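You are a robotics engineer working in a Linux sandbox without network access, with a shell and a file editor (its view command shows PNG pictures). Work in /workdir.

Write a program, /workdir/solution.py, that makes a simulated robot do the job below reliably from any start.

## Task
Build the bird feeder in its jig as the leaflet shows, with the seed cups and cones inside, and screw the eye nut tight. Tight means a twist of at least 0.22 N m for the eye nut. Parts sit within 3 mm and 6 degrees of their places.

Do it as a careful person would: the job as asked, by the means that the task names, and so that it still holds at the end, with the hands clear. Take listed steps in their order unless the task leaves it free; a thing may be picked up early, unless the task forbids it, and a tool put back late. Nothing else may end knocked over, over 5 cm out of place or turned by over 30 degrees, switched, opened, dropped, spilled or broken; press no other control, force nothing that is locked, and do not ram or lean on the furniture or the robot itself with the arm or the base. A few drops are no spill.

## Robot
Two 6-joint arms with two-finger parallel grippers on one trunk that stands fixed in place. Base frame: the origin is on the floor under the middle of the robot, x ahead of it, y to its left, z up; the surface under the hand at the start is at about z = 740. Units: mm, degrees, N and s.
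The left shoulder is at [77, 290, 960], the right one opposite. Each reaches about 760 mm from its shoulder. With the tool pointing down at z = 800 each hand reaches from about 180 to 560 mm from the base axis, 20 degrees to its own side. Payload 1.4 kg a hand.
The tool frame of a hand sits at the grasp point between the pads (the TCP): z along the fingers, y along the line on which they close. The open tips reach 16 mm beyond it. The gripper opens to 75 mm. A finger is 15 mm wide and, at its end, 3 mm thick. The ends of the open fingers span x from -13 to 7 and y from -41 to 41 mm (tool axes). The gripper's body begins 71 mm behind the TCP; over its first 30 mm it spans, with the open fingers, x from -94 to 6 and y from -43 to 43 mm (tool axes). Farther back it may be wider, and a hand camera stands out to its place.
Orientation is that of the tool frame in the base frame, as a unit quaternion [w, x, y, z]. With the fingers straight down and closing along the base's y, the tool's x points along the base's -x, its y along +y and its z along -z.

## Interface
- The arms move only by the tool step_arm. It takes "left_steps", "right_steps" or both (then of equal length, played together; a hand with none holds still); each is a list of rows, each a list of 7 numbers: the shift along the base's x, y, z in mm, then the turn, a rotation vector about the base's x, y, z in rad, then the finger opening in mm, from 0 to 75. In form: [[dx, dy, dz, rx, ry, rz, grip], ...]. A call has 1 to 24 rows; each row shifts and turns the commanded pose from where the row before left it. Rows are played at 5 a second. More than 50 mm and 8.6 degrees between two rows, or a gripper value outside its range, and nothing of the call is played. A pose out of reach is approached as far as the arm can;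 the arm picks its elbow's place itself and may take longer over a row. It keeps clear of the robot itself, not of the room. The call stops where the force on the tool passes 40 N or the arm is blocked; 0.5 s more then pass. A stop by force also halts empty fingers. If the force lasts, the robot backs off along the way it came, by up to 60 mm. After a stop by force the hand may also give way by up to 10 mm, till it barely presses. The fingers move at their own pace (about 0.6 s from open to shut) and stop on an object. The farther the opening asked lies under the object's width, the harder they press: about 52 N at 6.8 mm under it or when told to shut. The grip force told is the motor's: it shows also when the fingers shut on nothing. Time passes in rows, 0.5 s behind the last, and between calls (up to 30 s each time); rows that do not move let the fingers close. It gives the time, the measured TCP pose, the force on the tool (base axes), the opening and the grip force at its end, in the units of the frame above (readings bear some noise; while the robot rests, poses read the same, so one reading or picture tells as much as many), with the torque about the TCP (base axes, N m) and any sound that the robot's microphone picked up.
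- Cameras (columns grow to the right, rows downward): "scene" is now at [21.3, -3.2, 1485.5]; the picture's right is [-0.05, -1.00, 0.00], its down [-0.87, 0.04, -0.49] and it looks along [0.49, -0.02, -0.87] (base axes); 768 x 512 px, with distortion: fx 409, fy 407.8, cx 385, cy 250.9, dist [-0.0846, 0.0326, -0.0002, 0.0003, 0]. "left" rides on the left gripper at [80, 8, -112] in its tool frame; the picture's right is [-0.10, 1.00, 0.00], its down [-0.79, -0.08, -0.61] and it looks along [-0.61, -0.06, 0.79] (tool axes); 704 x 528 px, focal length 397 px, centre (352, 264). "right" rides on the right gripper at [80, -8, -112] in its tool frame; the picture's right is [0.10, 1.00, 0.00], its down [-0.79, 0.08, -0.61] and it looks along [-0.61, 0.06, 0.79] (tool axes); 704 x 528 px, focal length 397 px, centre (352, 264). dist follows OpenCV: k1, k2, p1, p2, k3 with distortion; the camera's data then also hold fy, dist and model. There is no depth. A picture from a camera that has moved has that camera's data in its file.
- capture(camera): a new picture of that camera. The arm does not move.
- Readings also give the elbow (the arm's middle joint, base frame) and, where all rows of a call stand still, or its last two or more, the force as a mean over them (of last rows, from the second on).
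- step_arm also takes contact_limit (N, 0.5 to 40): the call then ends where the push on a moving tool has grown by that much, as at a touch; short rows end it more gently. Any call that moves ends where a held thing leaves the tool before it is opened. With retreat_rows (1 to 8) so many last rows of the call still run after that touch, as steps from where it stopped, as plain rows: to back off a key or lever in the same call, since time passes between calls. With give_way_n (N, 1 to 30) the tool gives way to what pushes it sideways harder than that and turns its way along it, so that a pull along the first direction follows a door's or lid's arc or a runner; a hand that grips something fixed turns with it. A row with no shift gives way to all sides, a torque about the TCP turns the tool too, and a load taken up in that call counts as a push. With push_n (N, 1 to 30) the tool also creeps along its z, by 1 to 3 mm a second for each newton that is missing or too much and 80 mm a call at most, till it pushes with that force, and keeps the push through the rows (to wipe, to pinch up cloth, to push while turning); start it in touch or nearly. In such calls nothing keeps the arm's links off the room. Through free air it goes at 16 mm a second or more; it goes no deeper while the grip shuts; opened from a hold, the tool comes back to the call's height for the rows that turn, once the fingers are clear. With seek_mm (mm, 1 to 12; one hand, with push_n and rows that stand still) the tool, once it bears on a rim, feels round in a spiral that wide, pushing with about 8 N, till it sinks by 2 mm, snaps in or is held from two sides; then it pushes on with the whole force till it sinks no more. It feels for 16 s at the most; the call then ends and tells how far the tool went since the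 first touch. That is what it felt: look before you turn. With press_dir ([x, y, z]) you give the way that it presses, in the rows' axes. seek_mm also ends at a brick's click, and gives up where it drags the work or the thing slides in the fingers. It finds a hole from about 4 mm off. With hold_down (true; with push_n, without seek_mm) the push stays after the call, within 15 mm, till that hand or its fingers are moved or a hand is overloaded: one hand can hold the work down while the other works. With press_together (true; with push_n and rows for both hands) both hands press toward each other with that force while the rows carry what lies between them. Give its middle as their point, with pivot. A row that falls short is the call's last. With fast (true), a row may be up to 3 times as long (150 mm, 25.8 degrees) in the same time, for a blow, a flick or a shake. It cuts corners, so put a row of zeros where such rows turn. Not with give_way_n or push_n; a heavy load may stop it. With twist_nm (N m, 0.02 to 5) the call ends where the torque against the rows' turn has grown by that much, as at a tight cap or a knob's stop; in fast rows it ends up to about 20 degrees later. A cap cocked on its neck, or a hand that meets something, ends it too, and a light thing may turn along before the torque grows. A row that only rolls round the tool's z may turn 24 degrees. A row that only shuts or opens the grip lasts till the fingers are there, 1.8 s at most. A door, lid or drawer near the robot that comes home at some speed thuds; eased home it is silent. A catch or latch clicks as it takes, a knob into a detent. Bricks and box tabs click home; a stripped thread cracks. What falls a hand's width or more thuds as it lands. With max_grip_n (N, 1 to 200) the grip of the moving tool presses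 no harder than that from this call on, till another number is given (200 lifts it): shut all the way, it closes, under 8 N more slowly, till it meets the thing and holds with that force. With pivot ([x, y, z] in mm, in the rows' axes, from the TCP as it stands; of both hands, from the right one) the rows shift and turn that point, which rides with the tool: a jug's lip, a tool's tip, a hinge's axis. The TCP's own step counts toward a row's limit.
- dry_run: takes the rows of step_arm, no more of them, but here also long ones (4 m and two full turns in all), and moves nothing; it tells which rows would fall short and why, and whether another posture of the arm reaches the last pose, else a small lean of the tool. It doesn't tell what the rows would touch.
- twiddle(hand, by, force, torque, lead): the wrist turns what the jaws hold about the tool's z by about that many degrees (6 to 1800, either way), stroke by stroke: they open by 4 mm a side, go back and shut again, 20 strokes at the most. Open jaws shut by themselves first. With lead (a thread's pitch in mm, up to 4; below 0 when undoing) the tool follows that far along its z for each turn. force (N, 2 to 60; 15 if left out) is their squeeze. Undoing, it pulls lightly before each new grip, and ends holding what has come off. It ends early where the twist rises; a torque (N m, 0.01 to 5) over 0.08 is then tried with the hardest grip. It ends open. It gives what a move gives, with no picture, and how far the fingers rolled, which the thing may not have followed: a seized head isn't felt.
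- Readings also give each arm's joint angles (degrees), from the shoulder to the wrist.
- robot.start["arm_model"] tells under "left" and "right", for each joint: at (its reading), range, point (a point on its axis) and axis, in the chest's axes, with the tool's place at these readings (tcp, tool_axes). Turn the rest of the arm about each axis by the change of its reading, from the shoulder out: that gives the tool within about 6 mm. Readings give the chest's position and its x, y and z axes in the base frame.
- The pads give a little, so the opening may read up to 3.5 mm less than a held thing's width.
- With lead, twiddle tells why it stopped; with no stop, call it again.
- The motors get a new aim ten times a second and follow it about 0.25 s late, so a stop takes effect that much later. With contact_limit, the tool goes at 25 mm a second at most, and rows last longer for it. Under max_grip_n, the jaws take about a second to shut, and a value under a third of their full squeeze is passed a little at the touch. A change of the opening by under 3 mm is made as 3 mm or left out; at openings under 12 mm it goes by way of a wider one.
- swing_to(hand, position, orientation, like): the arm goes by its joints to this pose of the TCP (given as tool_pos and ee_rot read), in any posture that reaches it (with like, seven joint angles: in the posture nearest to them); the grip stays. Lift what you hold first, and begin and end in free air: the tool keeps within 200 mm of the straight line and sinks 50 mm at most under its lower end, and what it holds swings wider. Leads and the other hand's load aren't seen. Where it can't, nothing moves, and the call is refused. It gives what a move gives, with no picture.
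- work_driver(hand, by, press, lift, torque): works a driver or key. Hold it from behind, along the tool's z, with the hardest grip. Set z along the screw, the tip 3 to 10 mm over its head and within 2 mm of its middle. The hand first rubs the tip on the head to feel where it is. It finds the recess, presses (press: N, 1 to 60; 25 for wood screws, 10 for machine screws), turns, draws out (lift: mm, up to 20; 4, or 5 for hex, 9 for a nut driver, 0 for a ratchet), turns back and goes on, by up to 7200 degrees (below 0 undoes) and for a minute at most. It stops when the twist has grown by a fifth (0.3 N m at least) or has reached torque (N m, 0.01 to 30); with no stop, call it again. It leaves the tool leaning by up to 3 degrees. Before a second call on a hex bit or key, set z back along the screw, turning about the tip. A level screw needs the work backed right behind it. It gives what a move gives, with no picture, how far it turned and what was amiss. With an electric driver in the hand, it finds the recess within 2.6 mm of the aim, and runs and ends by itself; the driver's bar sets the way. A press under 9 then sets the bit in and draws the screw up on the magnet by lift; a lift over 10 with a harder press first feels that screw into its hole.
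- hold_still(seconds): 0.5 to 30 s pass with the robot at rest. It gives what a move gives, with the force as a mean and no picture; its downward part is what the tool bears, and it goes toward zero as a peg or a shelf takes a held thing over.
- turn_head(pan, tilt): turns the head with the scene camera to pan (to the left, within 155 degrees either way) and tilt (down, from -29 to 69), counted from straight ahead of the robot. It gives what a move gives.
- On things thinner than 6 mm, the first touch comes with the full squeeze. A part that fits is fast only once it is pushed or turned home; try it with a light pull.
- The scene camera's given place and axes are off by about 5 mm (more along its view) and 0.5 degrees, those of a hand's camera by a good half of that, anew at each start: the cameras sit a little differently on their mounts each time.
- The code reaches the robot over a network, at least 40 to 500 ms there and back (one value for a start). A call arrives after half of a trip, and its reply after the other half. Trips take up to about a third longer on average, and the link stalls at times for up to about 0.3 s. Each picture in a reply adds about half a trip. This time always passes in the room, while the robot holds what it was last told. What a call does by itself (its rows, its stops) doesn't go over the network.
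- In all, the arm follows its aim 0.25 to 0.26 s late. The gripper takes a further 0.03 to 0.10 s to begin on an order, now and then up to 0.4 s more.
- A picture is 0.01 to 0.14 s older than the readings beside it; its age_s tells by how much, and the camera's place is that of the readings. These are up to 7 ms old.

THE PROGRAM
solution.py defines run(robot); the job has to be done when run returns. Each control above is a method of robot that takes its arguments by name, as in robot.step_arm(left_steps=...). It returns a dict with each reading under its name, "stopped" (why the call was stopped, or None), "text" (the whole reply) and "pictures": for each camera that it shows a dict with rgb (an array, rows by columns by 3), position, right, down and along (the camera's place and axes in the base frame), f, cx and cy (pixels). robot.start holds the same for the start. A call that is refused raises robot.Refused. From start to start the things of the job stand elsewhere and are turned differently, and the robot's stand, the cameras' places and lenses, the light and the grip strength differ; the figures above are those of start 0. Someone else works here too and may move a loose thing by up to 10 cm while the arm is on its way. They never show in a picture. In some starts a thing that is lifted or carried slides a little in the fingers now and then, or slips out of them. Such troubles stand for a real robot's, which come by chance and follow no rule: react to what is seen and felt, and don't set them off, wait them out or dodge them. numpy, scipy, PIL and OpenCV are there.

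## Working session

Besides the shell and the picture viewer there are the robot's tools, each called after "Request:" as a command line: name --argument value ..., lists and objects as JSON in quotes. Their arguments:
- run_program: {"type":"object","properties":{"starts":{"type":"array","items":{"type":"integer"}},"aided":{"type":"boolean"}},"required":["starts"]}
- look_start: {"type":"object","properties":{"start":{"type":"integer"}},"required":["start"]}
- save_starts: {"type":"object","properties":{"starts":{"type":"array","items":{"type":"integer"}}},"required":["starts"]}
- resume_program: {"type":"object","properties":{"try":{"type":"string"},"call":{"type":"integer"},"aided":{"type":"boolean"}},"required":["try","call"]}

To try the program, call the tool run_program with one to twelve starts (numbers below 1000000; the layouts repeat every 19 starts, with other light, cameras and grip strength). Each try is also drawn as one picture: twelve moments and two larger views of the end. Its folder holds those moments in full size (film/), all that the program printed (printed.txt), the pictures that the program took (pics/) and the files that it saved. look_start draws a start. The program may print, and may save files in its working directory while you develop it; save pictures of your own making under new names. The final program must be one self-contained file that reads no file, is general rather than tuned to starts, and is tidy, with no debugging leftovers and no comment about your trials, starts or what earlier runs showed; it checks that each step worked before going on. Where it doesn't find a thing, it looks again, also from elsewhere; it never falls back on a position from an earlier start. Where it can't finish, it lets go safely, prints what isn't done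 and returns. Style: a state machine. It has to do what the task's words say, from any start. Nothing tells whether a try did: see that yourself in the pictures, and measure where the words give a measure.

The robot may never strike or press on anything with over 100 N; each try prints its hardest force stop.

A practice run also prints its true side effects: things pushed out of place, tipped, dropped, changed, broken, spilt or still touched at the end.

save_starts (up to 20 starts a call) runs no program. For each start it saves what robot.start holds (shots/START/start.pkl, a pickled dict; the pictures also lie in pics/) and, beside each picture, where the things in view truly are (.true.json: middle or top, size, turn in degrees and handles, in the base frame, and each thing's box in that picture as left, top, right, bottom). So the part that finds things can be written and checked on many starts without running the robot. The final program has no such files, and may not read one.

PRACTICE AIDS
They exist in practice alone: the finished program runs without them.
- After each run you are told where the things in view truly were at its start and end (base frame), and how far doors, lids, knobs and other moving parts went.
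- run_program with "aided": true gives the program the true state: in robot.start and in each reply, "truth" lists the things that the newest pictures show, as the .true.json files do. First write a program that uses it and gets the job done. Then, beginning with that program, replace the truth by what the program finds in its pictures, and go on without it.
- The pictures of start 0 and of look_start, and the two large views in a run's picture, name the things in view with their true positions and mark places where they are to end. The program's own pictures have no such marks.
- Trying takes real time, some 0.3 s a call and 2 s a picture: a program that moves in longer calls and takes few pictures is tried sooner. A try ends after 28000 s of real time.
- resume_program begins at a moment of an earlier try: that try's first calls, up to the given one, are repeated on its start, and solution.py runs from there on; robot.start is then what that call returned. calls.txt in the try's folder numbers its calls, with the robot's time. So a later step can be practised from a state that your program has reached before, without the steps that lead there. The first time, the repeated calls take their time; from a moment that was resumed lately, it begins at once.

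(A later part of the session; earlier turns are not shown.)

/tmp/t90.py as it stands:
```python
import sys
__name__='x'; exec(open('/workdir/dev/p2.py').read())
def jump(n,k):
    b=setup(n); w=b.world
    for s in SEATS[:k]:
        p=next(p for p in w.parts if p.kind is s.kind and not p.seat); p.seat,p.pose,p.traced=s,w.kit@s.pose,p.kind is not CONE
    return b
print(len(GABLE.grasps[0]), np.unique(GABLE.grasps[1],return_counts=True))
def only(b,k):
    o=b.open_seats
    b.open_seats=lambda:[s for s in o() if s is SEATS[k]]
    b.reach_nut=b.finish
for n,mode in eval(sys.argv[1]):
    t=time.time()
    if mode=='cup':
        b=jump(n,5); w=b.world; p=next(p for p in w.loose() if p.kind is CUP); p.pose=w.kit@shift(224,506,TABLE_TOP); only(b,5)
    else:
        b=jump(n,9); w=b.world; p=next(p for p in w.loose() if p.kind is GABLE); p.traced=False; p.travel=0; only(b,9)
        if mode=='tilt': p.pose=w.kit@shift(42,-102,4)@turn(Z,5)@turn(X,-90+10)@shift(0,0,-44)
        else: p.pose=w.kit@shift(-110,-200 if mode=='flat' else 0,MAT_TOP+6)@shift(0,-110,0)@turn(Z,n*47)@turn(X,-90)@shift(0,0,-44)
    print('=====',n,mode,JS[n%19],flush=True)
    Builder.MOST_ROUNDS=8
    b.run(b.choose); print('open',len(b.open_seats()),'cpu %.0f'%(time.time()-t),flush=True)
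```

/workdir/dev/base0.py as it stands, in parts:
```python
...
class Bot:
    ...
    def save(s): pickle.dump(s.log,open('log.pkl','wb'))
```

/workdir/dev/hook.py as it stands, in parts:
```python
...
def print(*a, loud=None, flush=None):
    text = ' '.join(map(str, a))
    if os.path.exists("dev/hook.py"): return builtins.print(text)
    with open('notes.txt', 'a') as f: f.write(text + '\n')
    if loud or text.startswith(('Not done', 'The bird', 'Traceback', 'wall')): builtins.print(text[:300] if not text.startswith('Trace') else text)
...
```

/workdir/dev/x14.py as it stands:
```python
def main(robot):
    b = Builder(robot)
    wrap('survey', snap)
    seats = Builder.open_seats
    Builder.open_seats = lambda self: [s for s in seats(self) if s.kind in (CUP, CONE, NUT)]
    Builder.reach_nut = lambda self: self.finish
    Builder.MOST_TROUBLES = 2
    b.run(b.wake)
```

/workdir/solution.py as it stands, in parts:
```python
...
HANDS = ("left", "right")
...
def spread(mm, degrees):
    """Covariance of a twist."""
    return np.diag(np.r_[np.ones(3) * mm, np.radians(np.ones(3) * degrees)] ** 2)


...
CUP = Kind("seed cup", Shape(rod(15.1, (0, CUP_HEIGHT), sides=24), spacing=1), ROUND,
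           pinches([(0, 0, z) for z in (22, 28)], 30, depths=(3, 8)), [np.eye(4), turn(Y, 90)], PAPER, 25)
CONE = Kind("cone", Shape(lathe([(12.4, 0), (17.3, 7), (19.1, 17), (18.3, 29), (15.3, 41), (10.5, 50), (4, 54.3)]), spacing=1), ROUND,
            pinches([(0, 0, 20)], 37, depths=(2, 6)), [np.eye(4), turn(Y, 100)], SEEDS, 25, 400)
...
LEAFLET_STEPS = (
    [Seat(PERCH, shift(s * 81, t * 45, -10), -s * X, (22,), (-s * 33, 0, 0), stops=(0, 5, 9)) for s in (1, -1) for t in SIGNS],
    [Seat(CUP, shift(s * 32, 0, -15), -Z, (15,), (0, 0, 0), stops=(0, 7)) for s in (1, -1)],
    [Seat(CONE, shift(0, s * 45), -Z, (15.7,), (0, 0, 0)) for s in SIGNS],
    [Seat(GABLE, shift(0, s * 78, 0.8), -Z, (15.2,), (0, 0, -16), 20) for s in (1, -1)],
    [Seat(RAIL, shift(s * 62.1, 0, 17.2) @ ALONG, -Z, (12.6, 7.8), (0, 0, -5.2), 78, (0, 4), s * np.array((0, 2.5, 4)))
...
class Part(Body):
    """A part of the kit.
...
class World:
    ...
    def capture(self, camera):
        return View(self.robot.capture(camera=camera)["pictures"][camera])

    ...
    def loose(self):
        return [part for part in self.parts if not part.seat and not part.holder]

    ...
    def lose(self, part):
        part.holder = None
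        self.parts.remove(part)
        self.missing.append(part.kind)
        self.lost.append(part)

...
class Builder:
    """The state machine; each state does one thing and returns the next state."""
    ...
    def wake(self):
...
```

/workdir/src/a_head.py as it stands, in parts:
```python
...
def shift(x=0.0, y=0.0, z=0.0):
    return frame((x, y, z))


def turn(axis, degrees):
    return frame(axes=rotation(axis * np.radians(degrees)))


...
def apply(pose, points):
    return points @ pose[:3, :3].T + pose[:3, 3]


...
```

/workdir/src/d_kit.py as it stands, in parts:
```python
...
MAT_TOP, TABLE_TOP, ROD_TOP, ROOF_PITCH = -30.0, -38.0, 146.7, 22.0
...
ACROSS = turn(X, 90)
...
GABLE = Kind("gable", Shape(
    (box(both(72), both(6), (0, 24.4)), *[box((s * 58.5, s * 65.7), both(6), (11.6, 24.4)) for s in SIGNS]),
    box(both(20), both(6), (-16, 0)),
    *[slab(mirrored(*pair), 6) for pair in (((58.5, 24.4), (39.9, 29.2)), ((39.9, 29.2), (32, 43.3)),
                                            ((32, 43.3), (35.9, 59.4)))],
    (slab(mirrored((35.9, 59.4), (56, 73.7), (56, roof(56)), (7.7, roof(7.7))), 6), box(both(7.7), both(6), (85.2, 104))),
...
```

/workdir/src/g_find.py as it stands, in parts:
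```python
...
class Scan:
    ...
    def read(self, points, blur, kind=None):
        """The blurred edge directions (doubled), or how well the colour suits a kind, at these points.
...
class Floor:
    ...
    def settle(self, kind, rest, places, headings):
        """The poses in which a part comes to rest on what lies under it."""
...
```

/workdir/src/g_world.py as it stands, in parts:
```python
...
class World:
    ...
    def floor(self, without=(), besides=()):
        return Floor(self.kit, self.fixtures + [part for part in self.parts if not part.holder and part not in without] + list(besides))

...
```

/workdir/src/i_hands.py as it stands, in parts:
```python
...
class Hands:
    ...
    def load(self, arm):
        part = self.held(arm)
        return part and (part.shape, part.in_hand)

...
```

View /tmp/f190.png

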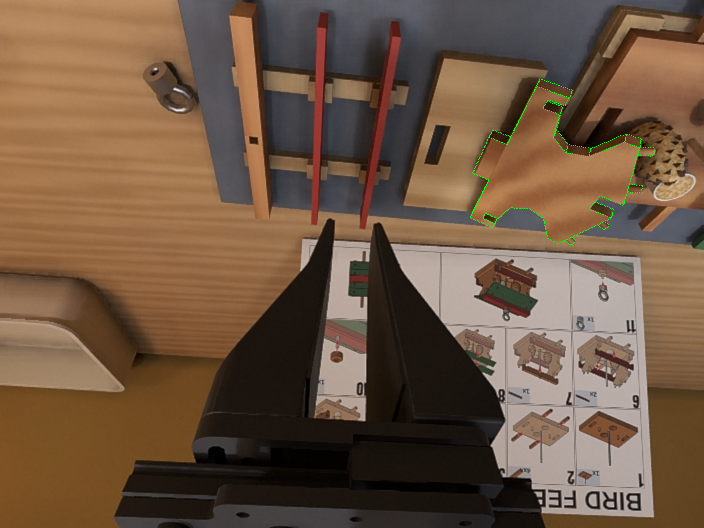

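```bash
cd /workdir && python3 - <<'E'
s=open('/tmp/t90.py').read()
s=s.replace("p.pose=w.kit@shift(42,-102,4)@turn(Z,5)@turn(X,-90+10)@shift(0,0,-44)","p.pose=w.kit@pickle.load(open('/tmp/P190_1.pkl','rb'))")
s=s.replace("else: p.pose=w.kit@shift(-110,-200 if mode=='flat' else 0,MAT_TOP+6)@shift(0,-110,0)@turn(Z,n*47)@turn(X,-90)@shift(0,0,-44)","else:\n            w.parts=[q for q in w.parts if q.seat or q.traced or q is p]; p.pose=w.floor([p]).settle(GABLE,ACROSS,apply(w.kit,np.array([[*mode,0.]])),np.array([n*0.8]))[0]")
open('/tmp/t90.py','w').write(s)
E
export OMP_NUM_THREADS=1 OPENBLAS_NUM_THREADS=1
(timeout 60 python3 -u /tmp/t90.py "[(19,'tilt'),(23,'tilt'),(25,'tilt')]" > /tmp/a.txt 2>&1 &  timeout 60 python3 -u /tmp/t90.py "[(19,(-110,-320)),(23,(-110,-320)),(25,(-100,-200))]" > /tmp/b.txt 2>&1; wait); cut -c1-220 /tmp/a.txt /tmp/b.txt | uniq; sed -n 1,148p src/h_plan.py
```

```text
650 (array([12, 25, 29, 40]), array([345, 131, 111,  63]))
   FAKE: out of reach [24.58  8.54 83.94 86.1  89.65 23.72]
===== 19 tilt (445, -75)
   == take gable [  40 -144   -5] for 9 call 4 cost 9.7 right g [50.1 13.3 14.5] z [ 0.1  0.4 -0.9] [ 0.   0.7 -0.7] stop 0.0 sl 29 ov 0 0 0 HANDOVER 6s
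   -- hand_over gable [  40 -144   36] for 9 call 11 cost 2.7 right g [49.7 14.1 14.6] z [ 0.1  0.4 -0.9] [ 0.   0.7 -0.7] stop 0.0 sl 28 ov 0 0 0 HANDOVER 2s
   -- fit gable [-174  -78  122] for 9 call 22 cost 2.7 left g [ 2.8 -0.1 68.3] z [ 0.1 -0.6 -0.8] [ 0.7 -0.  -0.7] stop 0 sl 30 ov 0 0 0  0s
Put in: gable.
   -- finish gable [  0 -78   1] for 9 call 33 cost 2.7 left g [ 2.8 -0.1 68.3] z [ 0.1 -0.6 -0.8] [ 0.7 -0.  -0.7] stop 0 sl 30 ov 0 0 0  0s
Not done: tighten the eye nut.
open 0 cpu 15
===== 23 tilt (495, -125)
   == take gable [  40 -144   -5] for 9 call 4 cost 12.2 right g [50.1 13.3 14.5] z [ 0.1  0.4 -0.9] [ 0.   0.7 -0.7] stop 0.0 sl 30 ov 0 0 0 HANDOVER 4s
   -- hand_over gable [  40 -145   38] for 9 call 12 cost 5.0 right g [50.4 12.1 14.5] z [ 0.1  0.4 -0.9] [ 0.   0.7 -0.7] stop 0.0 sl 31 ov 0 0 0 HANDOVER 1s
   -- fit gable [-166  -23  122] for 9 call 23 cost 4.1 left g [25.2  0.3 74.8] z [ 0.6 -0.5 -0.7] [ 1.   0.  -0.2] stop 0 sl 22 ov 0 0 0  0s
Put in: gable.
   -- finish gable [  0 -78   1] for 9 call 34 cost 4.1 left g [25.2  0.3 74.8] z [ 0.6 -0.5 -0.7] [ 1.   0.  -0.2] stop 0 sl 22 ov 0 0 0  0s
Not done: tighten the eye nut.
open 0 cpu 10
===== 25 tilt (445, 75)
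   == take gable [  40 -144   -5] for 9 call 4 cost 8.3 right g [50.1 13.3 14.5] z [ 0.1  0.4 -0.9] [-0.2  0.8 -0.6] stop 0.0 sl 32 ov 0 0 0 HANDOVER 9s
   -- hand_over gable [  39 -145   38] for 9 call 12 cost 1.3 right g [48.9 13.5 14.7] z [ 0.1  0.4 -0.9] [-0.3  0.8 -0.6] stop 0.0 sl 32 ov 0 0 0 HANDOVER 2s
   -- fit gable [-181  -27  192] for 9 call 24 cost 0.9 left g [-1.7 -0.1 70.7] z [ 0.5 -0.5 -0.7] [ 0.3 -0.  -0.9] stop 0 sl 33 ov 0 0 0  0s
Put in: gable.
   -- finish gable [  0 -78   1] for 9 call 36 cost 0.9 left g [-1.7 -0.1 70.7] z [ 0.5 -0.5 -0.7] [ 0.3 -0.  -0.9] stop 0 sl 33 ov 0 0 0  0s
Not done: tighten the eye nut.
open 0 cpu 19
650 (array([12, 25, 29, 40]), array([345, 131, 111,  63]))
   FAKE: out of reach [24.58  8.54 83.94 86.1  89.65 23.72]
===== 19 (-110, -320) (445, -75)
   == take gable [-131 -358  -20] for 9 call 4 cost 8.5 right g [ 48.2 -13.5  14.5] z [ 0.2  0.3 -0.9] [-0.   0.8 -0.6] stop 0.0 sl 31 ov 0 0 0 HANDOVER 7s
   -- hand_over gable [-133 -358   12] for 9 call 11 cost 2.6 right g [-50.4  14.4  14.9] z [ 0.2  0.3 -0.9] [-0.1  0.7 -0.7] stop 0.0 sl 30 ov 0 0 0 HANDOVER 2s
   -- fit gable [-171   23  121] for 9 call 22 cost 2.5 left g [ 3.2 -0.2 67.8] z [ 0.1 -0.6 -0.8] [ 0.8 -0.  -0.7] stop 0 sl 32 ov 0 0 0  0s
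Put in: gable.
   -- finish gable [  0 -78   1] for 9 call 33 cost 2.5 left g [ 3.2 -0.2 67.8] z [ 0.1 -0.6 -0.8] [ 0.8 -0.  -0.7] stop 0 sl 32 ov 0 0 0  0s
Not done: tighten the eye nut.
open 0 cpu 15
===== 23 (-110, -320) (495, -125)
   == take gable [ -91 -278    0] for 9 call 4 cost 8.5 right g [-0.  -8.  -7.1] z [ 0.2  0.  -1. ] [-0.4  0.7 -0.6] stop 0.0 sl 25 ov 0 0 0 HANDOVER 2s
   -- hand_over gable [ -92 -280   33] for 9 call 11 cost 5.4 right g [-0.1  7.1 -8.3] z [ 0.2  0.  -1. ] [-0.2  0.8 -0.5] stop 0.0 sl 24 ov 0 0 0 HANDOVER 1s
   -- fit gable [-169   75  124] for 9 call 23 cost 4.0 left g [-23.9   0.   77. ] z [ 0.5 -0.4 -0.8] [ 1.  -0.  -0.2] stop 0 sl 22 ov 0 0 0  0s
Put in: gable.
   -- finish gable [  0 -78   1] for 9 call 35 cost 4.0 left g [-23.9   0.   77. ] z [ 0.5 -0.4 -0.8] [ 1.  -0.  -0.2] stop 0 sl 22 ov 0 0 0  0s
Not done: tighten the eye nut.
open 0 cpu 4
===== 25 (-100, -200) (445, 75)
Trouble: no way was found to take the gable.
Trouble: no gable is in sight.
Trouble: the gable gets no nearer to its seat.
Not done: put in the gable; tighten the eye nut.
open 1 cpu 8


# ---------------------------------------------------------------- planning

FREE, WIDE, ALOOF, CELL, OVER_STRAYS = 14.0, 26.0, 45.0, 16.0, TABLE_HEIGHT + 72
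HAND_HULL = Convex(gripper(0).corners).corners


class Room:
    """All that a hand must keep clear of: small things as points, large ones as solids."""

    def __init__(self, bodies, solids=(), extra=()):
        self.solids = [(solid.shape, inverse(solid.pose)) for solid in solids]
        self.points = np.vstack([apply(body.pose, body.shape.skin) for body in bodies] + list(extra))
        index = (self.points / CELL).round().astype(int)
        _, first, self.cell_of = np.unique(index @ (1, 1 << 10, 1 << 20), return_index=True, return_inverse=True)
        self.cells = index[first] * CELL
        self.tree = cKDTree(self.points, 40, balanced_tree=False, compact_nodes=False)
        self.besides, self.sunk = np.zeros((0, 3)), 0.0

    def lifting(self, shape, pose):
        """The same room for a load that starts at this pose, which may lie within the margins of the solids."""
        room = copy.copy(self)
        room.sunk = max(0, *[2 - solid.distance(apply(place @ pose, shape.wire)).min()
                             for solid, place in self.solids if solid not in (MAT, TABLE)])
        return room

    def and_part(self, shape, pose):
        """The same room with one more part in it, which counts for the hand alone."""
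        room = copy.copy(self)
        room.besides = apply(pose, shape.skin)
        return room

    def ground(self, points):
        """The height of the mat if it lies under all the points, else that of the table."""
        low = points * (1, 1, 0) + (TABLE_HEIGHT + 1) * Z
        on_mat = any(solid is MAT and solid.distance(apply(back, low)).max() < 0 for solid, back in self.solids)
        return TABLE_HEIGHT + on_mat * (MAT_TOP - TABLE_TOP)

    def clear_of(self, shape, pose, most=FREE, sunk=0.0):
        """How far the shape at this pose is from everything, up to the most that matters."""
        back, reach = inverse(pose), most + 0.87 * CELL
        near = np.linalg.norm(self.cells - apply(pose, shape.centre), axis=1) < shape.radius + reach
        near[near] = shape.distance(apply(back, self.cells[near])) < reach
        points = np.vstack([self.points[near[self.cell_of]], self.besides]) if near.any() else self.besides
        own = apply(pose, shape.wire)
        return min([shape.distance(apply(back, points)).min(initial=most)]
                   + [solid.distance(apply(place, own)).min() + sunk for solid, place in self.solids])

    def around(self, arm, q, opening, load=None, most=FREE):
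        """The room left round an arm in this posture; load is (shape, pose in the tool)."""
        pose, centres = arm.pose_at(q), arm.balls_at(q)
        distances = np.min([self.tree.query(centres, distance_upper_bound=45 + most)[0]]
                           + [solid.distance(apply(place, centres)) for solid, place in self.solids], axis=0)
        nearest = min((distances - BALL_RADII)[2:].min(), self.clear_of(gripper(round(opening)), pose, most))
        return nearest if load is None else min(nearest, self.clear_of(load[0], pose @ load[1], most, self.sunk))

    def clearance(self, arm, pose, opening, load=None):
        """The room left round an arm with its tool at this pose, which must be within its reach."""
        q = arm.joints(pose)
        return self.around(arm, q, opening, load) if arm.slack(q) >= -1.5 else -np.inf

    def way_out(self, arm, pose, directions, opening, load, need):
        """The end of a straight way from the pose into free room, if need be with the tool leaning more and more.

        It is the first of the ways that the arm can go with ease, or else the easiest.
        """
        start, easy, ends = self.clearance(arm, pose, opening, load), arm.overreach(pose) + 1, []
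        level = unit(np.cross(pose[:3, 3] - arm_base(arm.hand), Z))
        for lean, direction in itertools.product((0, 0.003), directions) if start >= need else ():
            for distance in (6, 13, 21, 30, 40, 52, 66, 82, 100, 120):
                end = nudged(pose, np.r_[unit(direction), lean * level] * distance)
                if ends and arm.overreach(end) > arm.overreach(ends[-1]) - 1:
                    break
                clear = self.clearance(arm, end, opening, load)
                if clear < max(need, min(start - 1, 3)):
                    break
                if clear >= FREE and distance > 20:
                    ends.append(end)
                    break
            if ends and arm.overreach(ends[-1]) < easy:
                break
        return ends[-1] if ends else None


@dataclass(eq=False)
class Links:
    """An arm's links as a solid, with a margin."""
    centres: np.ndarray

    def distance(self, points):
        return (cdist(points, self.centres) - BALL_RADII).min(1) - 10


def arm_skin(arm, pose, opening, pad=15):
    """Points that stand a little out from the arm with its tool at this pose; those of its links, with the pad, come first."""
    balls = arm.balls_at(arm.joints(pose))[:, None] + SPHERE * (BALL_RADII[:, None, None] + pad)
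    hand = apply(pose, gripper(round(opening)).skin)
    return [balls.reshape(-1, 3), hand, (hand[::12, None] + 15 * SPHERE[:12]).reshape(-1, 3)]


def passable(room, arm, start, end, opening, load, margin):
    """Whether the arm keeps the margin on the straight line between two postures; near a tight end, less will do."""
    count = int((abs(end - start) @ (9, 9, 7, 5, 4, 2.5)) / (margin + 10)) + 2
    ends = [room.around(arm, q, opening, load, margin + 2) - 2 for q in (start, end)]
    need = np.minimum(np.minimum(ends[0] + 3 * np.arange(count), ends[1] + 3 * np.arange(count)[::-1]), margin)
    postures, order = np.linspace(start, end, count), np.argsort((np.arange(count) * 0.618 + 0.5) % 1)
    return all(room.around(arm, postures[k], opening, load, margin) >= need[k] for k in order)


def route(room, arm, goal, opening, load=None):
    """Postures that lead the arm from where it is to the goal posture without touching anything, or None."""
    def raised(q, height):
        pose = arm.pose_at(q)
        home = unit((arm_base(arm.hand) - pose[:3, 3]) * (1, 1, 0))
        return [arm.joints(moved(pose, height * (Z + share * home))) for share in (0, 0.8)] + [q - (0, height / 8, 0, 0, 0, 0)]

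    nodes, verdicts = [arm.q, goal], {}
    for margin, heights, strays in ((WIDE, (), 0), (WIDE, (40, 90, 160), 6), (10, (), 0), (10, (25, 220), 30), (6, (60,), 40)):
        fresh = [q for end in nodes[:2] for height in heights for q in raised(end, height)]
        fresh += [arm.q + RNG.random(6) * (goal - arm.q) + RNG.normal((0, -18, -10, 0, 0, 0), (10, 12, 15, 15, 12, 25))
                  for _ in range(strays)]
        nodes += [q for q in fresh if arm.slack(q) > 0 and room.around(arm, q, opening, load, WIDE) >= max(margin, FREE)]
        verdicts = {pair: good for pair, good in verdicts.items() if good}
        table = np.array(nodes)
        lengths = np.linalg.norm((table[:, None] - table) * (1, 1, 1, 0.6, 0.6, 0.5), axis=2) + 6
        for _ in range(30 if margin == WIDE else 120):
            before, path = dijkstra(lengths, indices=1, return_predecessors=True)[1], [0]
            if before[0] < 0:
                break
            while path[-1] != 1:
                path.append(before[path[-1]])
            for a, b in itertools.pairwise(path):
                if (a, b) not in verdicts:
                    verdicts[a, b] = passable(room, arm, nodes[a], nodes[b], opening, load, margin)
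                if not verdicts[a, b]:
                    lengths[a, b] = lengths[b, a] = np.inf
                    break
            else:
                return [nodes[k] for k in path[1:]]
    return None


def viewpoints(arm, target, distances=(230, 280), rises=(15, 30, 45, 60, 80)):
    """Tool poses within reach from which the hand's camera sees the target above the fingers."""
    aim = frame(arm.mount[:3, 3], rotation(np.radians(-19) * Y))
    poses = np.array([shift(*target) @ turn(Z, azimuth) for azimuth in range(0, 360, 20)])[:, None] @ np.array(
        [turn(Y, 90 + rise) @ turn(Z, roll) @ shift(z=-distance) @ inverse(aim)
```

```bash
cd /workdir && python3 dev/final.py && cp solution.py bak/solution_031.py && rm -rf bak/src_031 && cp -r src bak/src_031 && grep -n "robot.start" solution.py; sed -n 345,356p runs/030_start190/calls.txt | cut -c1-150; awk 'length>140' solution.py | wc -l; tail -5 solution.py; cat >> solution.py <<'E'


def run(robot):
    b = Builder(robot)
    b.wake()
    w = b.world
    for kind in (CUP, CUP, CONE, CONE):
        w.missing.remove(kind)
        w.parts.append(Part(kind.shape, w.kit, spread(1, 1), False, kind))
    for s in SEATS_[:9]:
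        p = next(p for p in w.parts if p.kind is s.kind and not p.seat)
        p.seat, p.pose, p.traced = s, w.kit @ s.pose, p.kind is not CONE
    p = next(p for p in w.loose() if p.kind is GABLE)
    p.pose = w.kit @ shift(40, -150, 40)
    w.lose(p)
    o = b.open_seats
    b.open_seats = lambda: [s for s in o() if s is SEATS_[9]]
    b.reach_nut = b.finish
    b.run(b.survey)


SEATS_ = [s for step in LEAFLET_STEPS for s in step]
E
```

```text
undefined set()
unused {'_'}
unused attrs set()
3013 lines; longest 138
736:        self.arms = [Arm(hand, robot.start) for hand in HANDS]
744:        self.time = reply["time_s"] - self.robot.start["time_s"]
345 719.2 s capture
346 722.7 s step_arm
347 722.8 s capture
348 725.2 s step_arm
349 725.4 s capture
350 728.0 s step_arm
351 728.1 s capture
352 730.5 s step_arm
353 730.6 s capture
354 735.1 s step_arm
355 735.2 s capture
356 751.0 s step_arm
0


def run(robot):
    builder = Builder(robot)
    builder.run(builder.wake)
```

```bash
cd /workdir && sed -n 335,345p runs/030_start190/calls.txt | cut -c1-150; ls runs/030_start190/pics/3[3-5]*.png; grep -n "def __init__" -A16 src/c_arm.py | head -40; grep -n "class Drive" -A25 src/e_drive.py
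```

```text
335 695.6 s step_arm
336 695.7 s capture
337 703.3 s step_arm
338 703.4 s capture
339 710.0 s step_arm
340 710.1 s capture
341 711.4 s step_arm
342 712.2 s step_arm
343 715.3 s step_arm
344 719.1 s step_arm
345 719.2 s capture
runs/030_start190/pics/334_right.png
runs/030_start190/pics/335_left.png
runs/030_start190/pics/339_right.png
runs/030_start190/pics/342_right.png
runs/030_start190/pics/346_right.png
runs/030_start190/pics/352_scene.png
runs/030_start190/pics/354_left.png
runs/030_start190/pics/356_left.png
runs/030_start190/pics/358_right.png
139:class Drive:
140-    """Sends the arms along paths of joint angles, and makes up for what the joints' friction holds back."""
141-
142-    def __init__(self, robot):
143-        self.robot, self.time = robot, 0.0
144-        self.arms = [Arm(hand, robot.start) for hand in HANDS]
145-
146-    def other(self, arm):
147-        return self.arms[1 - self.arms.index(arm)]
148-
149-    def step(self, arm, twists, **options):
150-        rows = [[*map(float, twist), float(arm.grip)] for twist in twists]
151-        reply = self.robot.step_arm(**{arm.hand + "_steps": rows}, **options)
152-        self.time = reply["time_s"] - self.robot.start["time_s"]
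153-        for each in self.arms:
154-            each.read(reply)
155-        return reply
156-
157-    def play(self, arm, aims, **options):
158-        """Gives the joints these aims, one a row."""
159-        aims = [within_limits(arm.hand, q) for q in aims]
160-        commands = [tool_pose(arm.hand, q) for q in (arm.aim, *aims)]
161-        twists = []
162-        for twist in map(twist_between, commands, commands[1:]):
163-            count = int(max(np.linalg.norm(twist[:3]) / 49, np.degrees(np.linalg.norm(twist[3:])) / 8.5)) + 1
164-            twists += [twist / count] * count
```

Request:
resume_program --try "030_start190" --call 352

```text
start 190: the program crashed; ended at 731 s after 0 calls; force stops 0; side effects: none; picture: runs/031_start190/film.png
truly, at the start (base frame, mm): feeder gable middle [485.0, -225.0, 811.0], turned 0.0 degrees; feeder gable middle [485.0, -275.0, 811.0], turned 0.0 degrees; side rail middle [485.0, -330.0, 771.0], turned 0.0 degrees; side rail middle [485.0, -380.0, 771.0], turned 0.0 degrees; ridge beam middle [485.0, -433.0, 770.0], turned 0.0 degrees; roof slat middle [485.0, 67.0, 759.0], turned 0.0 degrees; roof slat middle [485.0, 127.0, 759.0], turned 0.0 degrees; roof slat middle [485.0, 187.0, 759.0], turned 0.0 degrees; roof slat middle [485.0, 247.0, 759.0], turned 0.0 degrees; ridge board middle [436.0, 391.0, 756.0], turned 74.0 degrees; perch middle [317.0, 67.0, 761.0], turned -90.0 degrees; perch middle [317.0, 109.0, 761.0], turned -90.0 degrees; perch middle [317.0, 151.0, 761.0], turned -90.0 degrees; perch middle [317.0, 193.0, 761.0], turned -90.0 degrees; seed cup middle [285.0, 396.0, 760.0], turned -136.0 degrees; seeded cone middle [278.0, -449.0, 775.0], turned -178.0 degrees
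truly, at the end (base frame, mm): feeder gable middle [445.0, 3.0, 826.0], turned 0.0 degrees; feeder gable middle [487.0, -177.0, 793.0], turned 0.0 degrees; side rail middle [485.0, -330.0, 771.0], turned 0.0 degrees; side rail middle [485.0, -380.0, 771.0], turned 0.0 degrees; ridge beam middle [485.0, -433.0, 770.0], turned 0.0 degrees; roof slat middle [485.0, 67.0, 759.0], turned 0.0 degrees; roof slat middle [485.0, 127.0, 759.0], turned 0.0 degrees; roof slat middle [485.0, 187.0, 759.0], turned 0.0 degrees; roof slat middle [485.0, 247.0, 759.0], turned 0.0 degrees; ridge board middle [436.0, 391.0, 756.0], turned 74.0 degrees; perch middle [525.0, -120.0, 767.0], turned -91.0 degrees; perch middle [525.0, -30.0, 767.0], turned -90.0 degrees; perch middle [366.0, -119.0, 767.0], turned -90.0 degrees; perch middle [366.0, -30.0, 767.0], turned -90.0 degrees; seed cup middle [413.0, -75.0, 782.0], turned -5.0 degrees; seeded cone middle [445.0, -29.0, 805.0], turned 6.0 degrees
Traceback (most recent call last):
  File "solution.py", line 3017, in run
    b = Builder(robot)
  File "solution.py", line 2669, in __init__
    self.drive = Drive(robot)
                 ~~~~~^^^^^^^
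  File "solution.py", line 736, in __init__
    self.arms = [Arm(hand, robot.start) for hand in HANDS]
                 ~~~^^^^^^^^^^^^^^^^^^^
  File "solution.py", line 648, in __init__
    self.told_mount = inverse(read_pose(reply, hand)) @ picture_pose(reply["pictures"][hand])
                                                                     ~~~~~~~~~~~~~~~~~^^^^^^
KeyError: 'left'
```

```bash
cd /workdir && python3 - <<'E'
s=open('solution.py').read()
s=s.replace("    b = Builder(robot)\n","    robot.start['pictures'] = {h: robot.capture(camera=h)['pictures'][h] for h in HANDS}\n    b = Builder(robot)\n")
s=s.replace("    b.run(b.survey)\n","    Builder.MOST_TROUBLES = 2\n    b.run(b.survey)\n")
open('solution.py','w').write(s)
E
sed -n 640,660p solution.py
```

```text
    def __init__(self, hand, reply):
        self.hand, self.mount = hand, nominal_mount(hand)
        self.state = np.zeros(30)
        self.state[22] = np.radians(-0.8)
        self.cov = np.diag(np.r_[1, 1, 1.2, 2.2, 2.5, 2.2, self.DRIFT, self.PLAY, 9, 9, 4, np.radians([0.35, 0.6, 0.35]),
                                 1, 1, 1, np.radians([0.3] * 3)] ** 2)
        self.q = self.aim = joints_for(hand, read_pose(reply, hand))
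        self.told_mount = inverse(read_pose(reply, hand)) @ picture_pose(reply["pictures"][hand])
        self.grip, self.heading, self.aim_doubt, self.handicap = 75.0, np.zeros(6), 4.0, 0.0
        self.read(reply)

    def read(self, reply):
        self.width = reply[self.hand + "_grip_width"]
        self.force, self.moment = np.array(reply[self.hand + "_wrist_force"]), np.array(reply[self.hand + "_moment"])
        self.stands_at(read_pose(reply, self.hand))

    def stands_at(self, reading):
        q = joints_for(self.hand, reading)
        travel = np.linalg.norm(q - self.q)
        self.forget(slice(6, 12), np.exp(-travel / 60), self.DRIFT)
```

Request:
resume_program --try "030_start190" --call 352

```text
start 190: the program ran to its end; ended at 902 s after 87 calls; force stops 0; side effects: none; picture: runs/032_start190/film.png
truly, at the start (base frame, mm): feeder gable middle [485.0, -225.0, 811.0], turned 0.0 degrees; feeder gable middle [485.0, -275.0, 811.0], turned 0.0 degrees; side rail middle [485.0, -330.0, 771.0], turned 0.0 degrees; side rail middle [485.0, -380.0, 771.0], turned 0.0 degrees; ridge beam middle [485.0, -433.0, 770.0], turned 0.0 degrees; roof slat middle [485.0, 67.0, 759.0], turned 0.0 degrees; roof slat middle [485.0, 127.0, 759.0], turned 0.0 degrees; roof slat middle [485.0, 187.0, 759.0], turned 0.0 degrees; roof slat middle [485.0, 247.0, 759.0], turned 0.0 degrees; ridge board middle [436.0, 391.0, 756.0], turned 74.0 degrees; perch middle [317.0, 67.0, 761.0], turned -90.0 degrees; perch middle [317.0, 109.0, 761.0], turned -90.0 degrees; perch middle [317.0, 151.0, 761.0], turned -90.0 degrees; perch middle [317.0, 193.0, 761.0], turned -90.0 degrees; seed cup middle [285.0, 396.0, 760.0], turned -136.0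 degrees; seeded cone middle [278.0, -449.0, 775.0], turned -178.0 degrees
truly, at the end (base frame, mm): feeder gable middle [445.0, 3.0, 826.0], turned 0.0 degrees; feeder gable middle [444.0, -153.0, 826.0], turned 0.0 degrees; side rail middle [485.0, -330.0, 771.0], turned 0.0 degrees; side rail middle [485.0, -380.0, 771.0], turned 0.0 degrees; ridge beam middle [485.0, -433.0, 770.0], turned 0.0 degrees; roof slat middle [485.0, 67.0, 759.0], turned 0.0 degrees; roof slat middle [485.0, 127.0, 759.0], turned 0.0 degrees; roof slat middle [485.0, 187.0, 759.0], turned 0.0 degrees; roof slat middle [485.0, 247.0, 759.0], turned 0.0 degrees; ridge board middle [436.0, 391.0, 756.0], turned 74.0 degrees; perch middle [524.0, -120.0, 767.0], turned -91.0 degrees; perch middle [525.0, -30.0, 767.0], turned -90.0 degrees; perch middle [365.0, -119.0, 767.0], turned -90.0 degrees; perch middle [365.0, -30.0, 767.0], turned -90.0 degrees; seed cup middle [413.0, -75.0, 782.0], turned -5.0 degrees; seeded cone middle [444.0, -30.0, 805.0], turned 6.0 degrees
Put in: gable.
Not done: tighten the eye nut.
```

```bash
cd /workdir && cp bak/solution_031.py solution.py && tail -4 solution.py
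```

```text
def run(robot):
    builder = Builder(robot)
    builder.run(builder.wake)
```

Request:
run_program --starts '[197,198,199,200,201,202]'

```text
start 197: the program ran to its end; ended at 1999 s after 910 calls; force stops 0; side effects: none; picture: runs/033_start197/film.png
truly, at the start (base frame, mm): feeder gable middle [435.0, -175.0, 811.0], turned 0.0 degrees; feeder gable middle [435.0, -225.0, 811.0], turned 0.0 degrees; side rail middle [435.0, -280.0, 771.0], turned 0.0 degrees; side rail middle [435.0, -330.0, 771.0], turned 0.0 degrees; ridge beam middle [415.0, -430.0, 760.0], turned -28.0 degrees; roof slat middle [435.0, 117.0, 759.0], turned 0.0 degrees; roof slat middle [435.0, 177.0, 759.0], turned 0.0 degrees; roof slat middle [435.0, 237.0, 759.0], turned 0.0 degrees; roof slat middle [435.0, 297.0, 759.0], turned 0.0 degrees; ridge board middle [332.0, 449.0, 748.0], turned -178.0 degrees; perch middle [267.0, 117.0, 761.0], turned -90.0 degrees; perch middle [267.0, 159.0, 761.0], turned -90.0 degrees; perch middle [267.0, 201.0, 761.0], turned -90.0 degrees; perch middle [267.0, 243.0, 761.0], turned -90.0 degrees; seed cup middle [189.0, 348.0, 760.0], turned 17.0 degrees; seeded cone middle [207.0, -416.0, 775.0], turned 2.0 degrees
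truly, at the end (base frame, mm): feeder gable middle [396.0, 53.0, 826.0], turned 0.0 degrees; feeder gable middle [395.0, -103.0, 826.0], turned 0.0 degrees; side rail middle [457.0, -25.0, 795.0], turned 90.0 degrees; side rail middle [333.0, -25.0, 795.0], turned 90.0 degrees; roof slat middle [343.0, -25.0, 869.0], turned -90.0 degrees; roof slat middle [447.0, -25.0, 869.0], turned -90.0 degrees; roof slat middle [417.0, -26.0, 881.0], turned -90.0 degrees; roof slat middle [375.0, -25.0, 881.0], turned -90.0 degrees; ridge board middle [395.0, -25.0, 895.0], turned 90.0 degrees; perch middle [475.0, -70.0, 767.0], turned -90.0 degrees; perch middle [315.0, -69.0, 767.0], turned -90.0 degrees; perch middle [316.0, 21.0, 767.0], turned -90.0 degrees; seed cup middle [363.0, -25.0, 782.0], turned -97.0 degrees; seeded cone middle [395.0, -70.0, 805.0], turned 171.0 degrees; rod collar middle [395.0, -25.0, 909.0], turned 76.0 degrees; eye nut middle [395.0, -25.0, 939.0], turned -43.0 degrees
Put in: perch.
Put in: perch.
Put in: perch.
Put in: perch.
Put in: seed cup.
Trouble: no way was found to take the seed cup.
Trouble: no way was found to take the seed cup.
Put in: seed cup.
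Put in: cone.
Put in: cone.
Put in: gable.
Put in: gable.
Put in: side rail.
Put in: side rail.
Put in: ridge beam.
Put in: roof slat.
Put in: roof slat.
Put in: roof slat.
Put in: roof slat.
Put in: ridge board.
Put in: spacer.
Put in: eye nut.
The eye nut is tight.
The bird feeder is built.

start 198: the program ran to its end; ended at 2660 s after 1083 calls; force stops 0; side effects: none; picture: runs/033_start198/film.png
truly, at the start (base frame, mm): feeder gable middle [535.0, -275.0, 811.0], turned 0.0 degrees; feeder gable middle [535.0, -325.0, 811.0], turned 0.0 degrees; side rail middle [535.0, -380.0, 771.0], turned 0.0 degrees; side rail middle [535.0, -430.0, 771.0], turned 0.0 degrees; ridge beam middle [575.0, -511.0, 760.0], turned -162.0 degrees; roof slat middle [535.0, 17.0, 759.0], turned 0.0 degrees; roof slat middle [535.0, 77.0, 759.0], turned 0.0 degrees; roof slat middle [535.0, 137.0, 759.0], turned 0.0 degrees; roof slat middle [535.0, 197.0, 759.0], turned 0.0 degrees; ridge board middle [438.0, 269.0, 761.0], turned 169.0 degrees; perch middle [367.0, 17.0, 761.0], turned -90.0 degrees; perch middle [367.0, 59.0, 761.0], turned -90.0 degrees; perch middle [367.0, 101.0, 761.0], turned -90.0 degrees; perch middle [367.0, 143.0, 761.0], turned -90.0 degrees; seed cup middle [483.0, 370.0, 760.0], turned 28.0 degrees; seeded cone middle [378.0, -47.0, 775.0], turned 173.0 degrees
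truly, at the end (base frame, mm): feeder gable middle [496.0, -47.0, 826.0], turned -1.0 degrees; feeder gable middle [495.0, -202.0, 826.0], turned -1.0 degrees; side rail middle [558.0, -125.0, 795.0], turned 90.0 degrees; side rail middle [434.0, -124.0, 795.0], turned 90.0 degrees; ridge beam middle [496.0, -124.0, 870.0], turned -91.0 degrees; roof slat middle [444.0, -124.0, 869.0], turned -90.0 degrees; roof slat middle [548.0, -125.0, 869.0], turned 90.0 degrees; roof slat middle [517.0, -125.0, 881.0], turned 90.0 degrees; roof slat middle [475.0, -125.0, 881.0], turned -90.0 degrees; ridge board middle [496.0, -124.0, 895.0], turned 90.0 degrees; perch middle [415.0, -169.0, 767.0], turned -90.0 degrees; perch middle [414.0, -78.0, 767.0], turned -93.0 degrees; seeded cone middle [495.0, -169.0, 805.0], turned 24.0 degrees; seed cup middle [463.0, -124.0, 782.0], turned -109.0 degrees; rod collar middle [496.0, -125.0, 909.0], turned -55.0 degrees; eye nut middle [495.0, -124.0, 939.0], turned -16.0 degrees
Put in: perch.
Put in: perch.
Put in: perch.
Put in: perch.
Put in: seed cup.
Put in: seed cup.
Put in: cone.
Put in: cone.
Put in: gable.
Put in: gable.
Put in: side rail.
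Put in: side rail.
Put in: ridge beam.
Put in: roof slat.
Put in: roof slat.
Put in: roof slat.
Put in: roof slat.
Trouble: the ridge board is not seen where it should lie.
Put in: ridge board.
Put in: spacer.
Put in: eye nut.
The eye nut is tight.
The bird feeder is built.

start 199: the program ran to its end; ended at 2120 s after 1017 calls; force stops 0; side effects: none; picture: runs/033_start199/film.png
truly, at the start (base frame, mm): feeder gable middle [485.0, -175.0, 811.0], turned 0.0 degrees; feeder gable middle [485.0, -225.0, 811.0], turned 0.0 degrees; side rail middle [485.0, -280.0, 771.0], turned 0.0 degrees; side rail middle [485.0, -330.0, 771.0], turned 0.0 degrees; ridge beam middle [457.0, -431.0, 755.0], turned -114.0 degrees; roof slat middle [485.0, 117.0, 759.0], turned 0.0 degrees; roof slat middle [485.0, 177.0, 759.0], turned 0.0 degrees; roof slat middle [485.0, 237.0, 759.0], turned 0.0 degrees; roof slat middle [485.0, 297.0, 759.0], turned 0.0 degrees; ridge board middle [469.0, 421.0, 756.0], turned -144.0 degrees; perch middle [317.0, 117.0, 761.0], turned -90.0 degrees; perch middle [317.0, 159.0, 761.0], turned -90.0 degrees; perch middle [317.0, 201.0, 761.0], turned -90.0 degrees; perch middle [317.0, 243.0, 761.0], turned -90.0 degrees; seed cup middle [313.0, 76.0, 768.0], turned -147.0 degrees; seeded cone middle [343.0, -492.0, 767.0], turned -10.0 degrees
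truly, at the end (base frame, mm): feeder gable middle [446.0, 53.0, 826.0], turned 0.0 degrees; feeder gable middle [445.0, -103.0, 826.0], turned 0.0 degrees; side rail middle [508.0, -25.0, 795.0], turned 90.0 degrees; side rail middle [384.0, -24.0, 795.0], turned 90.0 degrees; roof slat middle [393.0, -24.0, 869.0], turned -90.0 degrees; roof slat middle [497.0, -25.0, 869.0], turned -90.0 degrees; roof slat middle [467.0, -25.0, 881.0], turned -90.0 degrees; roof slat middle [424.0, -25.0, 881.0], turned -90.0 degrees; ridge board middle [445.0, -25.0, 895.0], turned 89.0 degrees; perch middle [525.0, -70.0, 767.0], turned -91.0 degrees; perch middle [365.0, -69.0, 767.0], turned -91.0 degrees; perch middle [365.0, 21.0, 767.0], turned -91.0 degrees; seed cup middle [414.0, -24.0, 782.0], turned -131.0 degrees; rod collar middle [446.0, -25.0, 909.0], turned -79.0 degrees; eye nut middle [445.0, -25.0, 939.0], turned 18.0 degrees
Put in: perch.
Put in: perch.
Put in: perch.
Put in: perch.
Put in: seed cup.
Put in: seed cup.
Put in: cone.
Put in: cone.
Put in: gable.
Put in: gable.
Put in: side rail.
Put in: side rail.
Put in: ridge beam.
Put in: roof slat.
Put in: roof slat.
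Put in: roof slat.
Put in: roof slat.
Put in: ridge board.
Put in: spacer.
Put in: eye nut.
The eye nut is tight.
The bird feeder is built.

start 200: the program ran to its end; ended at 2048 s after 839 calls; force stops 0; side effects: none; picture: runs/033_start200/film.png
truly, at the start (base frame, mm): feeder gable middle [435.0, -125.0, 811.0], turned 0.0 degrees; feeder gable middle [435.0, -175.0, 811.0], turned 0.0 degrees; side rail middle [435.0, -230.0, 771.0], turned 0.0 degrees; side rail middle [435.0, -280.0, 771.0], turned 0.0 degrees; ridge beam middle [435.0, -333.0, 770.0], turned 0.0 degrees; roof slat middle [435.0, 167.0, 759.0], turned 0.0 degrees; roof slat middle [435.0, 227.0, 759.0], turned 0.0 degrees; roof slat middle [435.0, 287.0, 759.0], turned 0.0 degrees; roof slat middle [435.0, 347.0, 759.0], turned 0.0 degrees; ridge board middle [435.0, 407.0, 764.0], turned 0.0 degrees; perch middle [267.0, 167.0, 761.0], turned -90.0 degrees; perch middle [267.0, 209.0, 761.0], turned -90.0 degrees; perch middle [267.0, 251.0, 761.0], turned -90.0 degrees; perch middle [267.0, 293.0, 761.0], turned -90.0 degrees; seed cup middle [366.0, 522.0, 760.0], turned -141.0 degrees; seeded cone middle [262.0, -195.0, 775.0], turned 139.0 degrees
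truly, at the end (base frame, mm): feeder gable middle [395.0, 103.0, 826.0], turned 1.0 degrees; feeder gable middle [396.0, -53.0, 826.0], turned 1.0 degrees; side rail middle [457.0, 25.0, 795.0], turned 90.0 degrees; side rail middle [333.0, 24.0, 795.0], turned 90.0 degrees; ridge beam middle [395.0, 25.0, 870.0], turned 90.0 degrees; roof slat middle [343.0, 24.0, 869.0], turned -90.0 degrees; roof slat middle [447.0, 25.0, 869.0], turned -90.0 degrees; roof slat middle [417.0, 25.0, 881.0], turned -90.0 degrees; roof slat middle [374.0, 24.0, 881.0], turned -90.0 degrees; ridge board middle [395.0, 25.0, 895.0], turned -90.0 degrees; perch middle [475.0, 71.0, 767.0], turned -89.0 degrees; perch middle [316.0, -20.0, 767.0], turned -90.0 degrees; perch middle [315.0, 69.0, 767.0], turned -90.0 degrees; seed cup middle [363.0, 24.0, 782.0], turned -30.0 degrees; seeded cone middle [395.0, 70.0, 805.0], turned 133.0 degrees; rod collar middle [395.0, 24.0, 910.0], turned 18.0 degrees
Put in: perch.
Put in: perch.
Put in: perch.
Put in: perch.
Put in: seed cup.
Put in: seed cup.
Put in: cone.
Put in: cone.
Put in: gable.
Put in: gable.
Put in: side rail.
Put in: side rail.
Put in: ridge beam.
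Put in: roof slat.
Put in: roof slat.
Put in: roof slat.
Put in: roof slat.
Put in: ridge board.
Put in: spacer.
Trouble: the eye nut gets no nearer to its seat.
Not done: put in the eye nut; tighten the eye nut.

start 201: the program ran to its end; ended at 1363 s after 587 calls; force stops 0; side effects: none; picture: runs/033_start201/film.png
truly, at the start (base frame, mm): feeder gable middle [485.0, -175.0, 811.0], turned 0.0 degrees; feeder gable middle [485.0, -225.0, 811.0], turned 0.0 degrees; side rail middle [485.0, -280.0, 771.0], turned 0.0 degrees; side rail middle [485.0, -330.0, 771.0], turned 0.0 degrees; ridge beam middle [485.0, -383.0, 770.0], turned 0.0 degrees; roof slat middle [485.0, 117.0, 759.0], turned 0.0 degrees; roof slat middle [485.0, 177.0, 759.0], turned 0.0 degrees; roof slat middle [485.0, 237.0, 759.0], turned 0.0 degrees; roof slat middle [485.0, 297.0, 759.0], turned 0.0 degrees; ridge board middle [339.0, 420.0, 751.0], turned 22.0 degrees; perch middle [317.0, 117.0, 761.0], turned -90.0 degrees; perch middle [317.0, 159.0, 761.0], turned -90.0 degrees; perch middle [317.0, 201.0, 761.0], turned -90.0 degrees; perch middle [317.0, 243.0, 761.0], turned -90.0 degrees; seed cup middle [491.0, 455.0, 760.0], turned 120.0 degrees; seeded cone middle [374.0, -239.0, 775.0], turned 58.0 degrees
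truly, at the end (base frame, mm): feeder gable middle [444.0, 53.0, 826.0], turned 0.0 degrees; feeder gable middle [445.0, -103.0, 826.0], turned 0.0 degrees; side rail middle [507.0, -24.0, 795.0], turned 90.0 degrees; side rail middle [382.0, -25.0, 795.0], turned 90.0 degrees; ridge beam middle [485.0, -383.0, 770.0], turned 0.0 degrees; roof slat middle [485.0, 117.0, 759.0], turned 0.0 degrees; roof slat middle [485.0, 177.0, 759.0], turned 0.0 degrees; roof slat middle [485.0, 237.0, 759.0], turned 0.0 degrees; roof slat middle [485.0, 297.0, 759.0], turned 0.0 degrees; ridge board middle [339.0, 420.0, 751.0], turned 22.0 degrees; perch middle [525.0, -70.0, 767.0], turned -90.0 degrees; perch middle [365.0, 20.0, 767.0], turned -89.0 degrees; perch middle [525.0, 20.0, 767.0], turned -90.0 degrees; perch middle [365.0, -70.0, 767.0], turned -90.0 degrees; seed cup middle [413.0, -25.0, 782.0], turned -117.0 degrees; seeded cone middle [445.0, 21.0, 805.0], turned 73.0 degrees
Put in: perch.
Put in: perch.
Put in: perch.
Put in: perch.
Put in: seed cup.
Put in: seed cup.
Put in: cone.
Put in: cone.
Put in: gable.
Put in: gable.
Put in: side rail.
Put in: side rail.
Trouble: the spacer is in the way and can't be moved.
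Trouble: the spacer is in the way and can't be moved.
Trouble: the spacer is in the way and can't be moved.
Trouble: the spacer is in the way and can't be moved.
Trouble: the spacer is in the way and can't be moved.
Trouble: the spacer is in the way and can't be moved.
Trouble: the spacer is in the way and can't be moved.
Trouble: the spacer is in the way and can't be moved.
Trouble: the spacer is in the way and can't be moved.
Not done: put in the ridge beam; put in the roof slat; put in the roof slat; put in the roof slat; put in the roof slat; put in the ridge board; put in the spacer; put in the eye nut; tighten the eye nut.

start 202: the program ran to its end; ended at 2364 s after 1024 calls; force stops 0; side effects: none; picture: runs/033_start202/film.png
truly, at the start (base frame, mm): feeder gable middle [485.0, -275.0, 811.0], turned 0.0 degrees; feeder gable middle [485.0, -325.0, 811.0], turned 0.0 degrees; side rail middle [485.0, -380.0, 771.0], turned 0.0 degrees; side rail middle [485.0, -430.0, 771.0], turned 0.0 degrees; ridge beam middle [485.0, -483.0, 770.0], turned 0.0 degrees; roof slat middle [485.0, 17.0, 759.0], turned 0.0 degrees; roof slat middle [485.0, 77.0, 759.0], turned 0.0 degrees; roof slat middle [485.0, 137.0, 759.0], turned 0.0 degrees; roof slat middle [485.0, 197.0, 759.0], turned 0.0 degrees; ridge board middle [405.0, 333.0, 753.0], turned -118.0 degrees; perch middle [318.0, 17.0, 761.0], turned -90.0 degrees; perch middle [318.0, 59.0, 761.0], turned -90.0 degrees; perch middle [318.0, 101.0, 761.0], turned -90.0 degrees; perch middle [318.0, 143.0, 761.0], turned -90.0 degrees; seed cup middle [304.0, 346.0, 760.0], turned -27.0 degrees; seeded cone middle [232.0, -83.0, 767.0], turned -71.0 degrees
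truly, at the end (base frame, mm): feeder gable middle [446.0, -47.0, 826.0], turned 0.0 degrees; feeder gable middle [445.0, -203.0, 826.0], turned 0.0 degrees; side rail middle [383.0, -125.0, 795.0], turned 90.0 degrees; side rail middle [507.0, -125.0, 795.0], turned 90.0 degrees; ridge beam middle [445.0, -125.0, 870.0], turned 90.0 degrees; roof slat middle [393.0, -125.0, 869.0], turned 90.0 degrees; roof slat middle [497.0, -125.0, 869.0], turned -90.0 degrees; roof slat middle [467.0, -125.0, 881.0], turned 90.0 degrees; roof slat middle [424.0, -125.0, 881.0], turned -90.0 degrees; ridge board middle [445.0, -126.0, 895.0], turned 90.0 degrees; perch middle [365.0, -169.0, 767.0], turned -91.0 degrees; perch middle [365.0, -80.0, 767.0], turned -90.0 degrees; seed cup middle [413.0, -124.0, 782.0], turned -69.0 degrees; seeded cone middle [444.0, -170.0, 805.0], turned 160.0 degrees; rod collar middle [445.0, -125.0, 909.0], turned -70.0 degrees; eye nut middle [445.0, -125.0, 939.0], turned -49.0 degrees
Put in: perch.
Put in: perch.
Put in: perch.
Put in: perch.
Put in: seed cup.
Put in: seed cup.
Put in: cone.
Put in: cone.
Put in: gable.
Put in: gable.
Trouble: stopped in row 4 (right hand): the held thing left the tool; the commanded pose is now the measured one.
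Put in: side rail.
Trouble: no way was found to take the side rail.
Trouble: no way was found to take the side rail.
Put in: side rail.
Put in: ridge beam.
Put in: roof slat.
Trouble: stopped in row 10 (right hand): the held thing left the tool; the commanded pose is now the measured one.
Put in: roof slat.
Put in: roof slat.
Put in: roof slat.
Put in: ridge board.
Put in: spacer.
Put in: eye nut.
The eye nut is tight.
The bird feeder is built.
```

```bash
cd /workdir && cmp solution.py bak/solution_031.py && echo same; python3 - <<'E'
from PIL import Image
import glob
a=sorted(glob.glob('runs/033_start200/pics/*_right.png'))[-40::8][:3]+sorted(glob.glob('runs/033_start201/pics/*_right.png'))[-3:]
W=Image.new('RGB',(704*3,528*2))
for i,f in enumerate(a): W.paste(Image.open(f),(704*(i%3),528*(i//3)))
W.resize((1584,792)).save('/tmp/m.png'); print(a)
E
```

```text
same
['runs/033_start200/pics/699_right.png', 'runs/033_start200/pics/732_right.png', 'runs/033_start200/pics/773_right.png', 'runs/033_start201/pics/617_right.png', 'runs/033_start201/pics/628_right.png', 'runs/033_start201/pics/630_right.png']
```

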